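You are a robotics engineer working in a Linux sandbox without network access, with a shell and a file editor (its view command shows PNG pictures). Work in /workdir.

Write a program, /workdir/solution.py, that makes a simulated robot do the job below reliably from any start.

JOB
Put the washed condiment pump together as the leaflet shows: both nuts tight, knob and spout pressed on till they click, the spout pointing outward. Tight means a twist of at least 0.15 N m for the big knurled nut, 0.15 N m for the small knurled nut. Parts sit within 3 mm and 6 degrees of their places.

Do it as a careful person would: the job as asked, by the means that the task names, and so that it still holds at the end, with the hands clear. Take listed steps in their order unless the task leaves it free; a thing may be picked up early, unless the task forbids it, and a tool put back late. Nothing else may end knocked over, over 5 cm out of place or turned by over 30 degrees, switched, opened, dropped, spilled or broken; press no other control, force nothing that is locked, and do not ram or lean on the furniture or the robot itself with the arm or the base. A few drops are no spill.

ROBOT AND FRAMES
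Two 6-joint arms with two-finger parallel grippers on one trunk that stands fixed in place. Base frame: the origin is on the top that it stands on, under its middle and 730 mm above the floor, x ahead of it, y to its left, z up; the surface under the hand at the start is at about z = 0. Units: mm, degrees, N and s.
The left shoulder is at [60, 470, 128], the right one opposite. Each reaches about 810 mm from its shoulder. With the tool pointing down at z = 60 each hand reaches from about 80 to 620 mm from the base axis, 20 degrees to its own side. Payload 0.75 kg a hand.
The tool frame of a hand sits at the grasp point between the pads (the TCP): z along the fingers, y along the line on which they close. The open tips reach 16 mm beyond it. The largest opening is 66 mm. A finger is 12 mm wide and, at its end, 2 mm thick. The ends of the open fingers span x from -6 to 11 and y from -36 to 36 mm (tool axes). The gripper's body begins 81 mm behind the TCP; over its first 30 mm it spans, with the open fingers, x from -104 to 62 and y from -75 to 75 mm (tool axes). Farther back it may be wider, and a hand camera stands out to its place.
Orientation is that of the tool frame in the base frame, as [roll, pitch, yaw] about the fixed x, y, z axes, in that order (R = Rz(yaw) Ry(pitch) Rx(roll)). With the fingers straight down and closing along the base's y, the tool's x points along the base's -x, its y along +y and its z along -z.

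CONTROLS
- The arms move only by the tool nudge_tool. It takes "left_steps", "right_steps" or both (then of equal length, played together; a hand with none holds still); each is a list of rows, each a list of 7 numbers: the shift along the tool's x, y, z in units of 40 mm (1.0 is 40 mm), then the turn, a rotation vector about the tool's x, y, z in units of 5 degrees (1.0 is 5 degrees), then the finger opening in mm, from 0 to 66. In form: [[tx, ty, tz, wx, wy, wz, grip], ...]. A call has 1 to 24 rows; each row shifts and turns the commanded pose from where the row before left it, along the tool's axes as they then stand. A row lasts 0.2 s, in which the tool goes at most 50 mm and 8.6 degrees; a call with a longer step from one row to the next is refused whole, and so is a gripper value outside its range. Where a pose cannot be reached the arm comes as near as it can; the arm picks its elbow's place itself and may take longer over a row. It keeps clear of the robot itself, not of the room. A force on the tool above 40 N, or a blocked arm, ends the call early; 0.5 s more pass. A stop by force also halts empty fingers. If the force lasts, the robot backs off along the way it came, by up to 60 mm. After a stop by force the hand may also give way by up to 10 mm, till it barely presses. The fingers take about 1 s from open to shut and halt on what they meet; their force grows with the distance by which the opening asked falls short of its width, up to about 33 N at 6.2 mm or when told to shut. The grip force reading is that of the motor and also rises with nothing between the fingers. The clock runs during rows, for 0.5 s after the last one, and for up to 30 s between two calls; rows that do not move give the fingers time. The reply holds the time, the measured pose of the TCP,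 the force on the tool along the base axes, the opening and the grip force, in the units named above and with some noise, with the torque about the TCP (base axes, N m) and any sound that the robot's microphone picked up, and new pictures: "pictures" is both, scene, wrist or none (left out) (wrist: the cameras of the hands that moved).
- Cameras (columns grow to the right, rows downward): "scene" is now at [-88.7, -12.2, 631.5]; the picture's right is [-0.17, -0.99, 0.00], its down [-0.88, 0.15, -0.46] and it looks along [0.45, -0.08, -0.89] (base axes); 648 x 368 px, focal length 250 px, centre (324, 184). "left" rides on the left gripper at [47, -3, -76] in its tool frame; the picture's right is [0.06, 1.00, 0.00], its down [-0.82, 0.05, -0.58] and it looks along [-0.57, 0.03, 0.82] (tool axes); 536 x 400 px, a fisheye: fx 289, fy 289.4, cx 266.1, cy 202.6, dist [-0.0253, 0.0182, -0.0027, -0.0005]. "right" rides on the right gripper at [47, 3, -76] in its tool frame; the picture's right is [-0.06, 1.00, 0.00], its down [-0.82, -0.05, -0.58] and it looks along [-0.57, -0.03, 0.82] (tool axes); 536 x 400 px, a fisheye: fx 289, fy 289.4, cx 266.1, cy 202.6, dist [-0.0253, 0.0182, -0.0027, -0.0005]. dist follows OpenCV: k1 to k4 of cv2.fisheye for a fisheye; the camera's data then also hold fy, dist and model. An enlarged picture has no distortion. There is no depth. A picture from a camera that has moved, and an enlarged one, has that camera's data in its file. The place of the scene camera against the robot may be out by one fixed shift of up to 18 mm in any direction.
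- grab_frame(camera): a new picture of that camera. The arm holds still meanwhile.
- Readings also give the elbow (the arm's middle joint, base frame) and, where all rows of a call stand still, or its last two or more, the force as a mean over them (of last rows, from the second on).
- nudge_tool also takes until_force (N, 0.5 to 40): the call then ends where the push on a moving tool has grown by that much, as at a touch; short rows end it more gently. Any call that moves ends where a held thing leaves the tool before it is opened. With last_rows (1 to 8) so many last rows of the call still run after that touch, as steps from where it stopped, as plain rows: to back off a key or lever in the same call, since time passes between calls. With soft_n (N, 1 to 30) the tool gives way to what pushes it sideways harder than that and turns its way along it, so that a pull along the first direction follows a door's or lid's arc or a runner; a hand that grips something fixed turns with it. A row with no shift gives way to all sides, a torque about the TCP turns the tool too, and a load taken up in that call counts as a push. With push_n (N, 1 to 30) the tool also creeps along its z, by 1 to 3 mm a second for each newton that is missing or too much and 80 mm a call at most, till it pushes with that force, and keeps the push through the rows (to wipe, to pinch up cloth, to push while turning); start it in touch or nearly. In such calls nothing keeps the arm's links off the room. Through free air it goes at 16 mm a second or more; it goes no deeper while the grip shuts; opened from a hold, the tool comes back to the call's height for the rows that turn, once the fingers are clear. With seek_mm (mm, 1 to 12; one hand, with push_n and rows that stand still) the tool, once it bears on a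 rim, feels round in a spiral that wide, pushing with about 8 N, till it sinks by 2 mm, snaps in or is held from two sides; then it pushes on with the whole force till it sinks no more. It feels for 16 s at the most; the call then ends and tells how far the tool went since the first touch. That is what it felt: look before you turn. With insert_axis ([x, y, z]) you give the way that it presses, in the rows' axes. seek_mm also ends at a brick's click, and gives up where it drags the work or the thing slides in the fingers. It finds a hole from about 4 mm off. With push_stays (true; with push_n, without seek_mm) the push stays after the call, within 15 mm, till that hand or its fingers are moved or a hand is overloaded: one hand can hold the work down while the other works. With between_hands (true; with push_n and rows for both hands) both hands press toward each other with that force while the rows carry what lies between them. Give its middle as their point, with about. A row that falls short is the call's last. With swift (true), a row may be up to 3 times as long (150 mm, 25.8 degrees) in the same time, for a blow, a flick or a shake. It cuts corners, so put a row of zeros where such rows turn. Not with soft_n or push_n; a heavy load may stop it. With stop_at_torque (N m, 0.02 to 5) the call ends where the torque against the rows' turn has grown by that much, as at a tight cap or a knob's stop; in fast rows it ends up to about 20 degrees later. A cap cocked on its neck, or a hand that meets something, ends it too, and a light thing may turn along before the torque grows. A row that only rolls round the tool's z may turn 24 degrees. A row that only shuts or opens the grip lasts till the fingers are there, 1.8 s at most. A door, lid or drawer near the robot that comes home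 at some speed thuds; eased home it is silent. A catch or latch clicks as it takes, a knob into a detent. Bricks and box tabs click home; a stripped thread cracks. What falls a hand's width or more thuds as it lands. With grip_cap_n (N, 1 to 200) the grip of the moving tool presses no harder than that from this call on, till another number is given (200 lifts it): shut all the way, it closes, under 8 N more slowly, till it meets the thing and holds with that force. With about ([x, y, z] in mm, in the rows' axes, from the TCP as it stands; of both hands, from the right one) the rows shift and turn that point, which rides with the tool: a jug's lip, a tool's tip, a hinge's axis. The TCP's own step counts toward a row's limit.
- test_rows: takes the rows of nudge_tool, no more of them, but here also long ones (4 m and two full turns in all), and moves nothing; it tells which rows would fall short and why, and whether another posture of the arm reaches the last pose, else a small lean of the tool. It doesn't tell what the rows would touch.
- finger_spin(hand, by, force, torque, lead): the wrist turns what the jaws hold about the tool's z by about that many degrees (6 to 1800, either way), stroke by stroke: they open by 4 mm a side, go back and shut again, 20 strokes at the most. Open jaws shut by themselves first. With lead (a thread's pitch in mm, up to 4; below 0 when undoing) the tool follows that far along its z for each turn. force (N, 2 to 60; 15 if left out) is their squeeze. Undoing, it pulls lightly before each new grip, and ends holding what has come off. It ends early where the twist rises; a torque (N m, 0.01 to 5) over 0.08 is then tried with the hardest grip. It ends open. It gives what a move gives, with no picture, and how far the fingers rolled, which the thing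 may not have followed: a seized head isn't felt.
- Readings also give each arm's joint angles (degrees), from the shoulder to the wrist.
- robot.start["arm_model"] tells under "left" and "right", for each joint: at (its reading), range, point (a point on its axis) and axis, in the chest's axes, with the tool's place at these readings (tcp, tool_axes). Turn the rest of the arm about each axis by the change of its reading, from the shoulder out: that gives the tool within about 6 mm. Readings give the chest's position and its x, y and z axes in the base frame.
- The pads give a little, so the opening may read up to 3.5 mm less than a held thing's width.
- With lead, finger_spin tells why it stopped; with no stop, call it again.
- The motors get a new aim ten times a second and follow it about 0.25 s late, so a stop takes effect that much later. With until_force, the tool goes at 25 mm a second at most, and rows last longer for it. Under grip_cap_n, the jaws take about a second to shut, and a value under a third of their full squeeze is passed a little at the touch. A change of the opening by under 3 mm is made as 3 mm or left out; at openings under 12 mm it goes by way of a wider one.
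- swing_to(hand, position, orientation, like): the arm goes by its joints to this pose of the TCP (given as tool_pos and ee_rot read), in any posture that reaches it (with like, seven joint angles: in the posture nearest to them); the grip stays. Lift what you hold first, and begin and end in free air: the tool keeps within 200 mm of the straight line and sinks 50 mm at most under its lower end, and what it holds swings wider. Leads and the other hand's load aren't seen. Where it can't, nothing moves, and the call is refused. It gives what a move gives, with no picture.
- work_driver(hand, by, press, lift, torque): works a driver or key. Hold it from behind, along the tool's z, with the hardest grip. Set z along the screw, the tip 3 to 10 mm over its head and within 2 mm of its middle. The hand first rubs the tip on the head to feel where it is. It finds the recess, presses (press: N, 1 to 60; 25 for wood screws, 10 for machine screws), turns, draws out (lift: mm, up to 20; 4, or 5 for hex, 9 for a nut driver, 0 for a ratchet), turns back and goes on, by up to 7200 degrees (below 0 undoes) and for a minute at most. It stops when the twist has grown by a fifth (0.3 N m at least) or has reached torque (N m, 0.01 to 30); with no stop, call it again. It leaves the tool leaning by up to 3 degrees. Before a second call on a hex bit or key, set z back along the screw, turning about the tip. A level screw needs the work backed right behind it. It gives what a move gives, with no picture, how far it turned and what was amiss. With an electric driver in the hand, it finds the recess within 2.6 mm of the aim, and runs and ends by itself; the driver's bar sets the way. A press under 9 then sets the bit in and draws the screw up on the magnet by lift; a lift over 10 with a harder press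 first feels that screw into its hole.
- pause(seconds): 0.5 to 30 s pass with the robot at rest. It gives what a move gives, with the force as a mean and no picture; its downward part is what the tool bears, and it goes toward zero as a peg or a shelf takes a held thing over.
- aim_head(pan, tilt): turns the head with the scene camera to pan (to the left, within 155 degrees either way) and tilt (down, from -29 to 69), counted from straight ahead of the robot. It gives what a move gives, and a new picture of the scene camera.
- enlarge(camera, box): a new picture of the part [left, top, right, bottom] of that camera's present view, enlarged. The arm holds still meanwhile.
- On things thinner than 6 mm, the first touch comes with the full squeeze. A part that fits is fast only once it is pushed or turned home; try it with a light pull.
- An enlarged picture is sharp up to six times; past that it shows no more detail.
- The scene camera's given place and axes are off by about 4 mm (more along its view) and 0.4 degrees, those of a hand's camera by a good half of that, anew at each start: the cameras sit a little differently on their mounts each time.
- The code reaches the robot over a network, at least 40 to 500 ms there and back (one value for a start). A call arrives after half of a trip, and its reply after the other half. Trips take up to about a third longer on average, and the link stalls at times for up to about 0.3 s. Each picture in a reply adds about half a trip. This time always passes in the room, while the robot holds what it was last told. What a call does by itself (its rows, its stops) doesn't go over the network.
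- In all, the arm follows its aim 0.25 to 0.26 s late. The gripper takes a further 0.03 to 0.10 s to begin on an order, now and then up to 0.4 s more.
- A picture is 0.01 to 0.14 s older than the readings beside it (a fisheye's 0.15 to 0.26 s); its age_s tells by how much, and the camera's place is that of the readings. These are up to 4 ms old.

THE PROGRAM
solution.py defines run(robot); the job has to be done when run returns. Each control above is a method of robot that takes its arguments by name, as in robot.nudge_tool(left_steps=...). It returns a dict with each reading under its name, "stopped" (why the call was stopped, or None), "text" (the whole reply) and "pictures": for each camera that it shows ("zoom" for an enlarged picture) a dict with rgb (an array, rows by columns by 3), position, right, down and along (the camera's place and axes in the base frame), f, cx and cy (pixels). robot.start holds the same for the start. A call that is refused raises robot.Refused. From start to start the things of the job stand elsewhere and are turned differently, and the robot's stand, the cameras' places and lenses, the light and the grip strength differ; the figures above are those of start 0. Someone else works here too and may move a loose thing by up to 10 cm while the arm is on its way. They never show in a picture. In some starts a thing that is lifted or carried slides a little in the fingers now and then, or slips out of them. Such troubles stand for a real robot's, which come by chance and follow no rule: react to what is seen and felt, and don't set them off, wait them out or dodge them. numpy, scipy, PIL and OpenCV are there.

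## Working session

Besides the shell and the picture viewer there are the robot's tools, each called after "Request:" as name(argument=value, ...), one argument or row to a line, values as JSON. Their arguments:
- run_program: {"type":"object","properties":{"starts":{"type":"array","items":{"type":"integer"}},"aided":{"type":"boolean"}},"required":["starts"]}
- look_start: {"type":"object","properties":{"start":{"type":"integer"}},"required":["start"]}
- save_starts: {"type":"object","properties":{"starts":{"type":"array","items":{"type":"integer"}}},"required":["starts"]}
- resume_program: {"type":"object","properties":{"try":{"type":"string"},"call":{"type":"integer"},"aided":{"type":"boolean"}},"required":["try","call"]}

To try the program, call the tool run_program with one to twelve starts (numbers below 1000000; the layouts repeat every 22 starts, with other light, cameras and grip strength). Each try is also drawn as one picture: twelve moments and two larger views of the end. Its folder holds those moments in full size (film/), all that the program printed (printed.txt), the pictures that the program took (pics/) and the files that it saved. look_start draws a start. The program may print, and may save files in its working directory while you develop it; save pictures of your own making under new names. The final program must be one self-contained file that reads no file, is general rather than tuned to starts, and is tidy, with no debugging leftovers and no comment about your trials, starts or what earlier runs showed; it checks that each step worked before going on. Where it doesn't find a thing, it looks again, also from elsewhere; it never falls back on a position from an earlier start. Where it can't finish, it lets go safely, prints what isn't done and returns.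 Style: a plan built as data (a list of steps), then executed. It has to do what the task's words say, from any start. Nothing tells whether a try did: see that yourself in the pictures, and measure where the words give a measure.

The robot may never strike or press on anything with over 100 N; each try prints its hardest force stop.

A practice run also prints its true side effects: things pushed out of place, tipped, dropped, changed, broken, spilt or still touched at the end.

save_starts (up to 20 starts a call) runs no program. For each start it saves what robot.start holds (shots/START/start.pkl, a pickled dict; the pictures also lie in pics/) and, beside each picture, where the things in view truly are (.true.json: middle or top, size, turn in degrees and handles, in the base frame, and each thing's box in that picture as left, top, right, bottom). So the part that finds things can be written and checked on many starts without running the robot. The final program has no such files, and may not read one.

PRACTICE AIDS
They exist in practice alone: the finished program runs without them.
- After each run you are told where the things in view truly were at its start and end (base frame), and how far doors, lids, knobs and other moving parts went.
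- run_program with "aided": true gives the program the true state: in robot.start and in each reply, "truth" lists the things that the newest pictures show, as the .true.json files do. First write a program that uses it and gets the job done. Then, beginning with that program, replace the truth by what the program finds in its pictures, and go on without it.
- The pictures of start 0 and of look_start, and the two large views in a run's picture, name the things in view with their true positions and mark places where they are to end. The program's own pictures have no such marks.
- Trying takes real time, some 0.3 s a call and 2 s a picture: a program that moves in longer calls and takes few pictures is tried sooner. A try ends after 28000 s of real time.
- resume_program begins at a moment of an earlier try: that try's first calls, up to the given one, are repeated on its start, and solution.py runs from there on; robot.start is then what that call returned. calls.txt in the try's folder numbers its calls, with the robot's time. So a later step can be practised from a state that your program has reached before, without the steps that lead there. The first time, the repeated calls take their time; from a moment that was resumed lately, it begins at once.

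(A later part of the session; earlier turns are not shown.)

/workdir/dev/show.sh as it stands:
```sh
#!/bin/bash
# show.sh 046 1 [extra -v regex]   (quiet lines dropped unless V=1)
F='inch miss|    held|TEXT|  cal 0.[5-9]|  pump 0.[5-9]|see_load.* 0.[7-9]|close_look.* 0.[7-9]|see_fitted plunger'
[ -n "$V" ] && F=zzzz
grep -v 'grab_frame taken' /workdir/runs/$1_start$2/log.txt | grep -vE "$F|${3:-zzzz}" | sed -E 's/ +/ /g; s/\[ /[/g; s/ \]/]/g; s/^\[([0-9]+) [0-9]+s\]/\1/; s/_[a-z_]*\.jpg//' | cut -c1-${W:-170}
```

```bash
cd /workdir; dev/show.sh 048 4 'grip' | sed -n '/STEP 9/,$p' | head -34 | cut -c1-150; dev/show.sh 048 12 'grip' | sed -n '/STEP 16/,$p' | head -22| cut -c1-150
```

```text
383 STEP 9 put the outlet ball into the riser robot 672 s cpu 149 MB 431
383 PLAN outlet ball direct right cost 2.3 open 30 tilt 0.0 [43. 36. 77. 3. 65. 116.] [75. 6. 98. 2. 74. -93.] [429. -121. 7.] [164. -98. 129.]
383 SETBACK in move there is no clear way for the arm
383 PRINT put the outlet ball into the riser: there is no clear way for the arm
384 WITHDRAWN left None
386 WITHDRAWN right None
386 PLAN outlet ball direct right cost 3.5 open 30 tilt 0.0 [43. 36. 77. 3. 65. -93.] [75. 6. 98. 2. 74. -93.] [429. -121. 7.] [164. -98. 129.]
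389 go right [44. 34. 71. 3. 74. -93.] miss [-5.31 9.19 -4.48 -0.3 0.85 0.78] lag [-0.46 -0.29 0.1 -0.2 -0.27 1.14]
392 glide miss [-1.34 8.55 -2.61 -0.14 0.18 0.4] F [5.3 5.2 -1.1]
395 glide miss [1.22 4.76 2.52 0.4 -0.22 0.19] F [1.3 0. 0.6]
400 glide miss [0.68 1.79 -1.77 -0.11 0.13 0.17] F [0.9 1. -1.8]
402 go right [77. 4. 97. 1. 76. -91.] miss [2.89 -5.95 0.47 0.58 -0.66 0.06] lag [-0.8 -1.21 1.23 -0.17 -0.63 1.08]
404 OFFSET [-8.68 -2.86 21.41] lean 1.0
405 glide miss [0.2 -3.11 1.36 0.53 -0.61 0.27] F [0.8 5.2 1.5]
406 OFFSET [0.42 -2.99 10.94] lean 0.7
407 glide miss [1.75 -2.54 0.85 0.29 -0.11 0.12] F [1.6 4.3 1.2]
410 glide miss [-0.24 -2.73 -0.42 -0.04 0.07 -0.16] F [-1.8 -5.6 -2.1]
413 go right [84. 3. 97. -6. 77. -96.] miss [-0.76 -2.65 1.09 0.24 0.07 -0.13] lag [-0.66 -0.06 -0.03 0.08 -0.11 1.28]
415 go right [83. 10. 89. -5. 82. -67.] miss [-1.21 -0.83 -2.17 -0.29 -0.11 0.2] lag [-0.75 -0.08 -0.18 0.14 -0.05 1.25]
417 go right [84. 4. 97. -6. 76. -95.] miss [1.13 -0.72 -0.27 0.28 -0.12 -0.32] lag [-0.7 0.02 -0.33 0.19 0.1 1.14]
418 PRINT put the outlet ball into the riser: the outlet ball has not come to rest in its place
419 WITHDRAWN left None
421 WITHDRAWN right None
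422 go right [75. -2. 98. -7. 80. -105.] miss [1.32 1.2 -0.56 0.16 0.29 0.11] lag [-0.56 0.05 -0.43 0.11 0.23 1.29]
423 FIND ['outlet ball'] 0.5 0s -> d258
424 go right [77. 5. 90. -7. 82. -103.] miss [-0.52 -0.48 -1.65 -0.55 0.1 0.03] lag [-0.59 -0.06 -0.41 0.11 0.1 1.29]
425 FIND ['outlet ball'] 0.5 0s -> d259
427 go right [-4. -15. 95. 4. 99. -5.] miss [8.48 2.82 -0.71 1.19 0.38 0.16] lag [-0.52 -0.46 -0.01 -0.29 0.05 1.34]
437 FIND ['outlet ball'] 0.5 0s -> d260
438 go right [35. -1. 99. 3. 76. 4.] miss [2.7 7.06 -0.61 0.15 0.4 0.24] lag [-0.71 -0.86 0.39 -0.42 -0.09 1.27]
439 FIND ['outlet ball'] 0.5 0s -> d261
440 go right [56. -15. 109. 3. 82. -5.] miss [2.22 -1.95 2.88 0.36 -0.34 0.01] lag [-0.5 -0.68 0.44 -0.39 -0.13 1.48]
441 FIND ['outlet ball'] 0.5 0s -> d262
442 go right [48. 9. 93. 8. 57. -16.] miss [-1.46 2.44 -2.29 -0.2 0.68 0.12] lag [-0.58 -0.92 0.63 -0.54 -0.32 1.47]
489 STEP 16 put the knob on the rod robot 946 s cpu 215 MB 437
489 PLAN knob direct right cost 5.0 open 53 tilt -30.0 [1. 21. 107. 25. 25. 166.] [41. -11. 114. -7. 47. 10.] [565. -428. 16.] [366. -223. 165.]
492 go right [-1. 13. 111. 23. 31. 168.] miss [-4.26 2.06 -8.32 0.68 1.36 0.27] lag [0.24 -0.18 -0.65 -1.2 0.2 0.57]
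494 PLAN knob direct right cost 2.6 open 53 tilt -10.0 [3. 23. 103. 6. 30. 160.] [38. 1. 96. 1. 73. -11.] [567. -431. 15.] [366. -223. 165.]
495 go right [3. 14. 105. 6. 36. 160.] miss [-0.77 1.87 -2.93 0.4 0.35 0.26] lag [0.23 -0.3 -0.69 -1.52 0.21 0.85]
497 PLAN knob direct right cost 1.6 open 53 tilt -10.0 [1. 29. 88. 12. 53. -130.] [38. 1. 96. 1. 73. -11.] [567. -431. 14.] [366. -223. 165.]
500 go right [-0. 24. 87. 11. 60. -129.] miss [-2.07 0.17 -2.98 0.06 0.53 -0.14] lag [0.23 -0.35 -0.83 -1.53 0.2 0.79]
502 PLAN knob direct right cost 1.1 open 53 tilt -10.0 [1. 40. 69. 8. 76. -124.] [38. 1. 96. 1. 73. -11.] [565. -431. 13.] [366. -223. 165.]
503 go right [0. 38. 62. 7. 85. -123.] miss [-1.68 -2.81 -1.77 -0.35 0.23 -0.38] lag [0.3 -0.27 -1.1 -1.4 0.3 0.7]
506 glide miss [-0.85 1.22 -1.56 -0.22 0.24 -0.17] F [-1.6 -0.2 -1.5]
508 close_look knob 0.66 [-0.35 0.19 -0.07 0.07 0.33 0.] d486
509 glide miss [-0.88 -0.12 -1.57 -0.15 0.07 -0.18] F [2.1 -0.1 0.3]
512 glide miss [0.17 0.11 -3.8 -0.21 0.21 -0.35] F [7.8 0.5 -0.9]
513 see_load knob 0.64 [0.12 -0.35 -0.15 -0.54 -0.53 0.] d487
513 see_load knob 0.64 [1.38 -2.53 -0.68 -7.31 -4.34 0.02] d488
513 see_load knob 0.67 [-1.06 1.74 0.26 6.63 3.4 0.01] d489
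513 see_load knob 0.68 [-2.81 4.71 -0.45 15.86 8.87 0.] d491
513 see_load knob 0.60 [0.02 -0.17 3.17 -0.33 -0.37 0.] d492
513 see_load knob 0.64 [1.53 -2.76 3.13 -7.36 -4.37 0.02] d493
513 see_load knob 0.64 [-1.28 2. 3.43 6.85 3.73 -0.01] d494
513 see_load knob 0.40 [-0.21 0.03 0.14 0.45 0.02 -0.07] d495
513 see_load knob 0.59 [-3.18 5.24 2.43 16.35 9.34 -0.02] d496
```

```bash
cd /workdir; ls runs/048_start4 | grep -E 'd25[4-8]' | tr '\n' ' '; ls runs/048_start4/state_r*  runs/048_start12/state_r*; dev/show.sh 048 5 'grip|glide' | grep -B3 'PRINT' | head -24 | cut -c1-150;  dev/show.sh 048 3 'grip|glide' | grep -B1 -m1 'PRINT' | cut -c1-150; dev/show.sh 048 3 | grep -m1 'see_load outlet'; dev/show.sh 048 5 | grep 'see_load small' | head -3
```

```text
d254_see_load_outlet_ball.jpg d255.pkl d255_pump.jpg d256.pkl d256_pump.jpg d257.pkl d257_pump.jpg d258.pkl d258_find.jpg runs/048_start12/state_r353.pkl
runs/048_start12/state_r367.pkl
runs/048_start12/state_r379.pkl
runs/048_start12/state_r516.pkl
runs/048_start12/state_r519.pkl
runs/048_start4/state_r386.pkl
runs/048_start4/state_r421.pkl
runs/048_start4/state_r488.pkl
runs/048_start4/state_r490.pkl
152 see_load small nut 0.45 [2.23 -2.7 6.94 -15.58 -12.07 -0.16] d121
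152 see_load small nut 0.45 [-2.25 2.88 5.26 14.84 11.67 0.37] d122
152 SETBACK in see_load the small nut has shifted in the fingers
152 PRINT put the small nut on the riser: the small nut has shifted in the fingers
--
163 see_load small nut 0.41 [2.34 -1.87 6.76 -11.42 -13.48 0.02] d141
163 see_load small nut 0.35 [-3. 2.3 5.37 12.34 14.15 0.65] d142
163 SETBACK in see_load the small nut has shifted in the fingers
163 PRINT put the small nut on the riser: the small nut has shifted in the fingers
--
334 STEP 9 put the outlet ball into the riser robot 535 s cpu 108 MB 437
334 PLAN outlet ball direct right cost 2.8 open 30 tilt 0.0 [78. 41. 67. 2. 72. 137.] [47. 9. 94. 2. 78. 82.] [160. 51. 7.] [322. -174. 129.]
335 go right [79. 36. 66. 1. 78. 138.] miss [-8.63 -9.83 0.14 -0.33 -0.81 0.53] lag [-0.39 0.06 -0.32 0.1 0.4 1.71]
347 PRINT put the outlet ball into the riser: the fingers did not close on the outlet ball
--
453 go right [53. 5. 87. 5. 90. -108.] miss [-1.34 -0.74 -5.88 0.13 1.02 0.73] lag [-0.25 1.01 -0.81 0.77 -0.13 1.94]
454 pump 0.08 305 [1.07 1.73 0.03 -0.07 0.05 -1.38] d388
454 see_fitted spout 0.32 [-0.05 -0.04 0.04 0.02 -0.05 0.02] d390
454 PRINT point the spout outward: the spout does not show
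455 WITHDRAWN right None
456 go right [52. 7. 83. 4. 91. -105.] miss [0.22 -0.49 -4.41 -0.08 0.76 0.38] lag [-0.11 0.88 -0.99 0.55 -0.05 2.24]
457 see_fitted spout 0.38 [-0. -0.03 -0.27 0.04 0.01 -0.09] d392
457 PRINT point the spout outward: the spout does not show
458 WITHDRAWN right None
330 SETBACK in see_load the outlet ball has shifted in the fingers
330 PRINT put the outlet ball into the riser: the outlet ball has shifted in the fingers
330 see_load outlet ball 0.50 [0.66 -0.06 3.55 0.24 0.25 -0.02] d195
148 see_load small nut 0.66 [-0.06 -0.02 0.09 -0.44 0.69 0.12] d092
148 see_load small nut 0.65 [-0.96 1.07 0.2 6.23 6.21 0.04] d094
148 see_load small nut 0.66 [1.9 -2.41 -0.96 -15.76 -11.95 0.32] d095
```

```bash
cd /workdir; wc -l src/* dev/*.py; cat src/50_arm.py
```

```text
   107 src/10_geom.py
   295 src/20_shapes.py
   200 src/30_vision.py
    66 src/40_chain.py
    91 src/45_parts.py
   287 src/50_arm.py
   112 src/60_bench.py
   246 src/65_grasps.py
   240 src/70_search.py
   177 src/75_eyes.py
   226 src/80_hands.py
   295 src/90_job.py
    32 dev/arm0.py
    35 dev/base.py
     4 dev/build.py
    27 dev/dbg.py
    34 dev/det.py
    67 dev/e1.py
   133 dev/e2.py
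    12 dev/e3.py
     9 dev/ed.py
    24 dev/known.py
    44 dev/lib.py
    95 dev/models.py
    15 dev/mont.py
    13 dev/off.py
    43 dev/p1.py
    22 dev/p10.py
    75 dev/p2.py
    27 dev/p3.py
    37 dev/p4.py
    16 dev/p5.py
    16 dev/p6.py
     6 dev/p7.py
     1 dev/p8.py
    22 dev/p9.py
    11 dev/plot.py
     5 dev/t1.py
    15 dev/t10.py
    18 dev/t11.py
    38 dev/t12.py
    14 dev/t13.py
    38 dev/t14.py
    14 dev/t15.py
     5 dev/t16.py
    21 dev/t17.py
    18 dev/t18.py
    11 dev/t19.py
    19 dev/t2.py
    13 dev/t20.py
    21 dev/t21.py
     6 dev/t22.py
    13 dev/t23.py
    12 dev/t24.py
     8 dev/t25.py
    14 dev/t26.py
    15 dev/t27.py
    10 dev/t28.py
    20 dev/t29.py
    19 dev/t3.py
     9 dev/t30.py
    13 dev/t31.py
     8 dev/t32.py
    17 dev/t33.py
     9 dev/t34.py
    11 dev/t35.py
    29 dev/t36.py
    26 dev/t37.py
    15 dev/t38.py
    11 dev/t39.py
    16 dev/t4.py
    12 dev/t40.py
    37 dev/t5.py
     9 dev/t6.py
     4 dev/t7.py
    10 dev/t8.py
    28 dev/t9.py
    88 dev/trace.py
  3881 total


# ---------------------------------------------------------------------------
# An arm: where its tool truly is, and how to get it where it should be.
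# ---------------------------------------------------------------------------

FRICTION = vec(0.14, 0.72, 0.45, 0.17, 0.22, 0.1)
JERK = vec(0.6, 0.15, 0.55, 0.2, 0.25, 0.1)
STIFFNESS = vec(4500, 4500, 4500, 2000, 2000, 2000)  # N mm a degree
TIP = 16.5
PAD = vec(2, 0, 0)
WIDEST = 66.0
HAND = [block((-18, 18), (-75, 75), (-100, -76)), block((-110, -60), (-28, 28), (-135, -98)),
        block((38, 62), (-14, 14), (-94, -68)), block((-62, 45), (-22, 22), (-130, -84)),
        block((-35, 35), (-32, 32), (-210, -130))]

KNUCKLES = np.array([(0, 0, 0, 35), (0, 0, -88, 30), (0, 55, -88, 35), (0, -55, -88, 35), (-85, 0, -115, 28),
                     (50, 0, -80, 10), (0, 0, -160, 48)], float)


def finger(side, opening):
    sections = ((TIP, (-4, 8.5), (0, 2.5)), (-35, (-20, 22), (2, 24)), (-52, (-25, 27), (4, 27)),
                (-78, (-20, 20), (7, 27)))
    return Hull([(x, side * (opening / 2 + u), z) for z, xs, us in sections for x in xs for u in us])


@functools.lru_cache(maxsize=None)
def jaws(opening):
    return Thing("fingers", [finger(1, opening), finger(-1, opening)])


def row(step, grip):
    """A row for this step of the tool, rounded as the robot rounds it, and the step that it then is."""
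    shift, twist = np.round(step[:3, 3], 1), np.round(rotvec_of(step[:3, :3]), 2)
    return [*(shift / 40).tolist(), *(twist / 5).tolist(), grip], frame(shift, turn(twist))


class Link:
    """The robot's controls, its latest readings, and how many snaps it has heard."""

    def __init__(self, robot):
        self.robot, self.now, self.snaps = robot, robot.start, 0

    def __call__(self, control, **arguments):
        try:
            reply = getattr(self.robot, control)(**arguments)
        except self.robot.Refused as refusal:
            raise Setback(f"the robot refused a move ({refusal})") from refusal
        self.now = {**self.now, **reply}
        self.snaps += "snap" in reply["text"]
        return reply


class Arm:
    """errors holds the offsets of the joints, of the arm's base and of the camera's mount, as the
    camera has shown them so far. lag is how far the joints' aims lie from where they come to rest."""

    def __init__(self, link, side):
        self.link, self.side = link, side
        start = link.robot.start
        self.chain = Chain(start["arm_model"][side], start["chest position"])
        self.aim = self.read_pose
        self.lag = vec(0, -0.5, -0.5, 0, 0.1, 0)
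        self.grip = min(WIDEST, self.width)
        self.lens = View(start["pictures"][side])
        self.mount = inverse(self.read_pose) @ self.lens.told
        self.errors = np.zeros(18)
        self.doubt = spread(1.5, 1.5, 1.5, 3, 3, 3, 5, 5, 5, 0.3, 0.3, 0.3, 2.5, 2.5, 2.5, 0.3, 0.3, 0.3)
        self.held = None

    def reading(self, name):
        return np.array(self.link.now[f"{self.side}_{name}"], float)

    @property
    def width(self):
        return float(self.reading("width"))

    @property
    def read_pose(self):
        return frame(self.reading("tool_pos"), Rotation.from_euler("xyz", self.reading("ee_rot"), True).as_matrix())

    @property
    def q(self):
        """The joint angles, made finer by the tool's reading."""
        q = self.reading("joint angles")[JOINTS] * self.chain.signs
        weight = vec(1, 1, 1, 1.4, 1.4, 1.4) * 0.7
        J = self.chain.jacobian(q) * weight[:, None]
        return q + np.linalg.solve(J.T @ J + np.eye(6), J.T @ (difference(self.read_pose, self.chain.pose(q)) * weight))

    def pose_at(self, q, errors=None):
        errors = self.errors if errors is None else errors
        return motion(errors[6:12], self.chain.shoulder) @ self.chain.pose(q + errors[:6])

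    def camera_at(self, q, errors=None):
        errors = self.errors if errors is None else errors
        return self.pose_at(q, errors) @ self.mount @ motion(errors[12:], 0 * Z)

    @property
    def tool(self):
        return self.pose_at(self.q)

    @property
    def fingers(self):
        return jaws(round(self.width)).at(self.tool)

    @property
    def load(self):
        """The held thing, in the base frame."""
        return self.held.moved(self.tool)

    def own_room(self, T):
        """About how far the hand is, in these poses, from where the robot holds it off its own body."""
        balls = KNUCKLES[:, :3] @ np.swapaxes(T[..., :3, :3], -1, -2) + T[..., None, :3, 3]
        rooms = []
        for foot, way, radius in ((self.chain.shoulder * (1, 1, 0), 53 * Z, 109), (0 * Z, 44 * Z, 53),
                                  (22 * X, vec(-189, 0, 560), 27)):
            along = np.clip((balls - foot) @ way / (way @ way), 0, 1)
            rooms.append((norm(balls - foot - along[..., None] * way, axis=-1) - KNUCKLES[:, 3] - radius).min(-1))
        return np.min(rooms, axis=0)

    def postures(self, T):
        """The joint angles that bring the tool to poses; NaN where the arm is not at ease."""
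        q = self.chain.postures(inverse(motion(self.errors[6:12], self.chain.shoulder)) @ T) - self.errors[:6]
        q[..., 5] = wrap(q[..., 5])
        easy = (self.chain.room(q) > 3) & (q[..., 2] > 30) & (np.abs(q[..., 3]) < 135) & (q[..., 4] > 12)
        return np.where((easy & (self.own_room(T) > -12))[..., None], q, np.nan)

    def line(self, q, T, mm=10.0):
        """Joint angles along the straight way from posture q to a pose, or None."""
        begin = self.pose_at(q)
        way = difference(T, begin)
        count = int(max(norm(way[:3]) / mm, norm(way[3:]) / 5)) + 1
        path = self.postures(np.array([between(begin, T, (k + 1) / count) for k in range(count)]))
        return list(path) if (np.abs(np.diff([q, *path], axis=0)) < 25).all() else None

    def sweep(self, a, b, mm=30.0):
        """Joint angles along the way from one posture to another."""
        poses = [self.chain.pose(q) for q in np.linspace(a, b, 9)]
        steps = np.array([difference(*pair) for pair in zip(poses, poses[1:])])
        count = int(8 * max(norm(steps[:, :3], axis=1).max() / mm, norm(steps[:, 3:], axis=1).max() / 6)) + 1
        return list(np.linspace(a, b, count + 1)[1:])

    def send(self, rows, **options):
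        """Plays rows. Tells whether they ended at a stop that the options ask for."""
        for first in range(0, len(rows), 24):
            width = self.width
            reply = self.link("nudge_tool", **{f"{self.side}_steps": rows[first:first + 24]}, **options)
            if reply["stopped"]:
                self.aim = self.read_pose
                if not options:
                    raise Setback(f"the {self.side} arm was {reply['stopped']}")
                return True
            if self.held is not None and self.width < width - 5:
                raise Setback(f"the {self.held.name} has slipped")
        return False

    def play(self, aims):
        """Sends the tool's aim through the poses."""
        rows = []
        for aim in aims:
            way = difference(aim, self.aim)
            for left in range(int(max(norm(way[:3]) / 48, norm(way[3:]) / 8.3)) + 1, 0, -1):
                numbers, step = row(inverse(self.aim) @ between(self.aim, aim, 1 / left), self.grip)
                self.aim = self.aim @ step
                rows.append(numbers)
        self.send(rows)

    def may_follow(self, path):
        """Whether the robot would let the hand go along a path. Near its body, the robot is asked."""
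        stages = np.unique(np.linspace(0, len(path) - 1, 24).round().astype(int))
        poses = [self.aim] + [self.chain.pose(path[k] + self.lag) for k in stages]
        if self.own_room(np.array(poses)).min() > 45:
            return True
        rows = [row(inverse(a) @ b, self.grip)[0] for a, b in zip(poses, poses[1:])]
        return "fall short" not in self.link("test_rows", **{f"{self.side}_steps": rows})["text"]

    def follow(self, path, learn=0.4):
        """Drives the joints along a path, each aimed ahead by its friction, then takes the strain off."""
        if not self.may_follow(path):
            raise Setback("the hand would come too near the robot's body")
        begin = self.q
        ahead = FRICTION * np.clip(np.diff([begin, *path], axis=0) / 0.03, -1, 1)
        aims = [begin + ahead[0], *(path + ahead), path[-1] + ahead[-1], path[-1]]
        self.play([self.chain.pose(q + self.lag) for q in aims])
        moved = np.ptp([begin, *path], axis=0) > 0.02
        self.lag = self.lag + learn * np.where(moved, 1, 0.5) * np.clip(path[-1] - self.q, -1, 1)

    def swing(self, T):
        angles = Rotation.from_matrix(T[:3, :3]).as_euler("xyz", True)
        self.link("swing_to", hand=self.side, position=T[:3, 3].tolist(), orientation=angles.tolist())
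        self.aim = T

    def rest(self):
        self.play([self.chain.pose(self.q + self.lag)])

    def bear_down(self, q, newtons):
        """Aims the joints so that, at rest on something in posture q, the hand pushes straight down."""
        torques = -newtons * np.degrees(self.chain.jacobian(q)[2])
        self.play([self.chain.pose(q + self.lag + torques / STIFFNESS)] * 2)

    def glide(self, T, mm=10.0, learn=0.4):
        path = self.line(self.q, T, mm)
        if path is None:
            raise Setback("the arm does not reach there")
        self.follow(path, learn)

    def back_off(self, mm):
        """Draws the hand back along its fingers, by so much or as far as it easily goes."""
        for share in (1, 0.7, 0.4):
            path = self.line(self.q, self.tool @ frame(-share * mm * Z))
            if path is not None and self.may_follow(path):
                return self.follow(path)
        self.glide(shifted(self.tool, 0.5 * mm * Z))

    def trace(self, poses, rows):
        """Goes through poses that lie close together, in so many rows from each to the next."""
        stages = [self.q, *self.postures(np.array(poses))]
        if np.isnan(stages).any():
            raise Setback("the arm does not reach there")
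        path = [q for a, b in zip(stages, stages[1:]) for q in np.linspace(a, b, rows + 1)[1:]]
        self.follow(path, learn=0)

    def inch(self, T, point, swivel):
        """A small move by as few joints as will do, since each sticks and slips. What counts is a
        point in the tool's frame; swivel is the mm that a degree's turn about the vertical is worth."""
        q, tool = self.q, self.tool
        weight = vec(1, 1, 0.6, 0.3, 0.3, swivel)
        wanted = np.r_[apply(T, point) - apply(tool, point), difference(T, tool)[3:]] * weight
        J = self.chain.jacobian(q + self.errors[:6])
        J[:3] += np.radians(np.cross(J[3:].T, tool[:3, :3] @ point)).T
        J *= weight[:, None]
        options = []
        for used in itertools.product((0, 1), repeat=6):
            step = np.linalg.solve((J * used).T @ (J * used) + 0.005 * np.eye(6), (J * used).T @ wanted)
            options.append((norm(wanted - J @ step) ** 2 + norm(JERK * used) ** 2, step))
        step = min(options, key=lambda option: option[0])[1]
        self.follow(list(np.linspace(q, q + step, int(norm(wanted[:3]) / 1.5) + 2)[1:]))

    def settle(self, T, point=PAD, mm=0.6, swivel=0.1, tries=4):
        for _ in range(tries):
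            miss = np.r_[apply(T, point) - apply(self.tool, point), difference(T, self.tool)[5]]
            if norm(miss * (1, 1, 0.3, swivel)) < mm:
                break
            self.inch(T, point, swivel)

        self.grip = float(np.clip(opening, 0, WIDEST))
        self.play([self.aim])

    def roll(self, degrees, step=23.0, **options):
        """Turns the hand about its own axis alone. Tells whether it was stopped."""
        count = int(abs(degrees) / step) + 1
        twist = round(degrees / count, 2)
        self.aim = self.aim @ frame(R=turn(Z * twist * count))
        return self.send([[0, 0, 0, 0, 0, twist / 5, self.grip]] * count, **options)

    def view(self, around=None):
        """A picture from the hand's camera: whole, or enlarged round some points."""
        camera = self.camera_at(self.q)
        if around is None:
            return View(self.link("grab_frame", camera=self.side)["pictures"][self.side], camera)
        self.lens.T, size = camera, self.lens.size
        pixels = np.clip(self.lens.project(around), 0, size)
        half = np.clip(np.ptp(pixels, axis=0).max() / 2 + 15, 80, 150)
        middle = np.clip((pixels.min(0) + pixels.max(0)) / 2, half, size - half)
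        box = [int(edge) for edge in (*(middle - half), *(middle + half))]
        return View(self.link("enlarge", camera=self.side, box=box)["pictures"]["zoom"], camera)

    def calibrate(self, view, things, hiders, rolls=(0,)):
        """Corrects the arm's errors, and the view's pose, by things whose places are known. Tells
        whether they show well enough for that."""
        q = self.q
        camera = self.camera_at(q)
        H = np.transpose([difference(self.camera_at(q, self.errors + 0.01 * e), camera) * 100 for e in np.eye(18)])
        lever = np.eye(6)
        lever[:3, 3:] = np.radians(np.cross(np.eye(3), view.eye - view.on_level(view.centre, 0)[0])).T
        doubt = H @ self.doubt @ H.T + spread(0.3, 0.3, 0.3, 0.08, 0.08, 0.08) \
            + lever @ spread(0.5, 0.5, 0.4, 0.15, 0.15, 0.2) @ lever.T
        found = sight(things, view, view.eye, doubt, hiders, rolls)
        if found.share < 0.55 or found.count < 60:
            return False
        shown = difference(inverse(found.move) @ camera, camera)
        gain = self.doubt @ H.T
        self.errors = self.errors + gain @ np.linalg.solve(doubt, shown)
        self.doubt = self.doubt - gain @ found.information @ np.linalg.solve(np.eye(6) + doubt @ found.information, gain.T)
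        view.T = self.camera_at(q) @ inverse(camera) @ view.T
        return True
```

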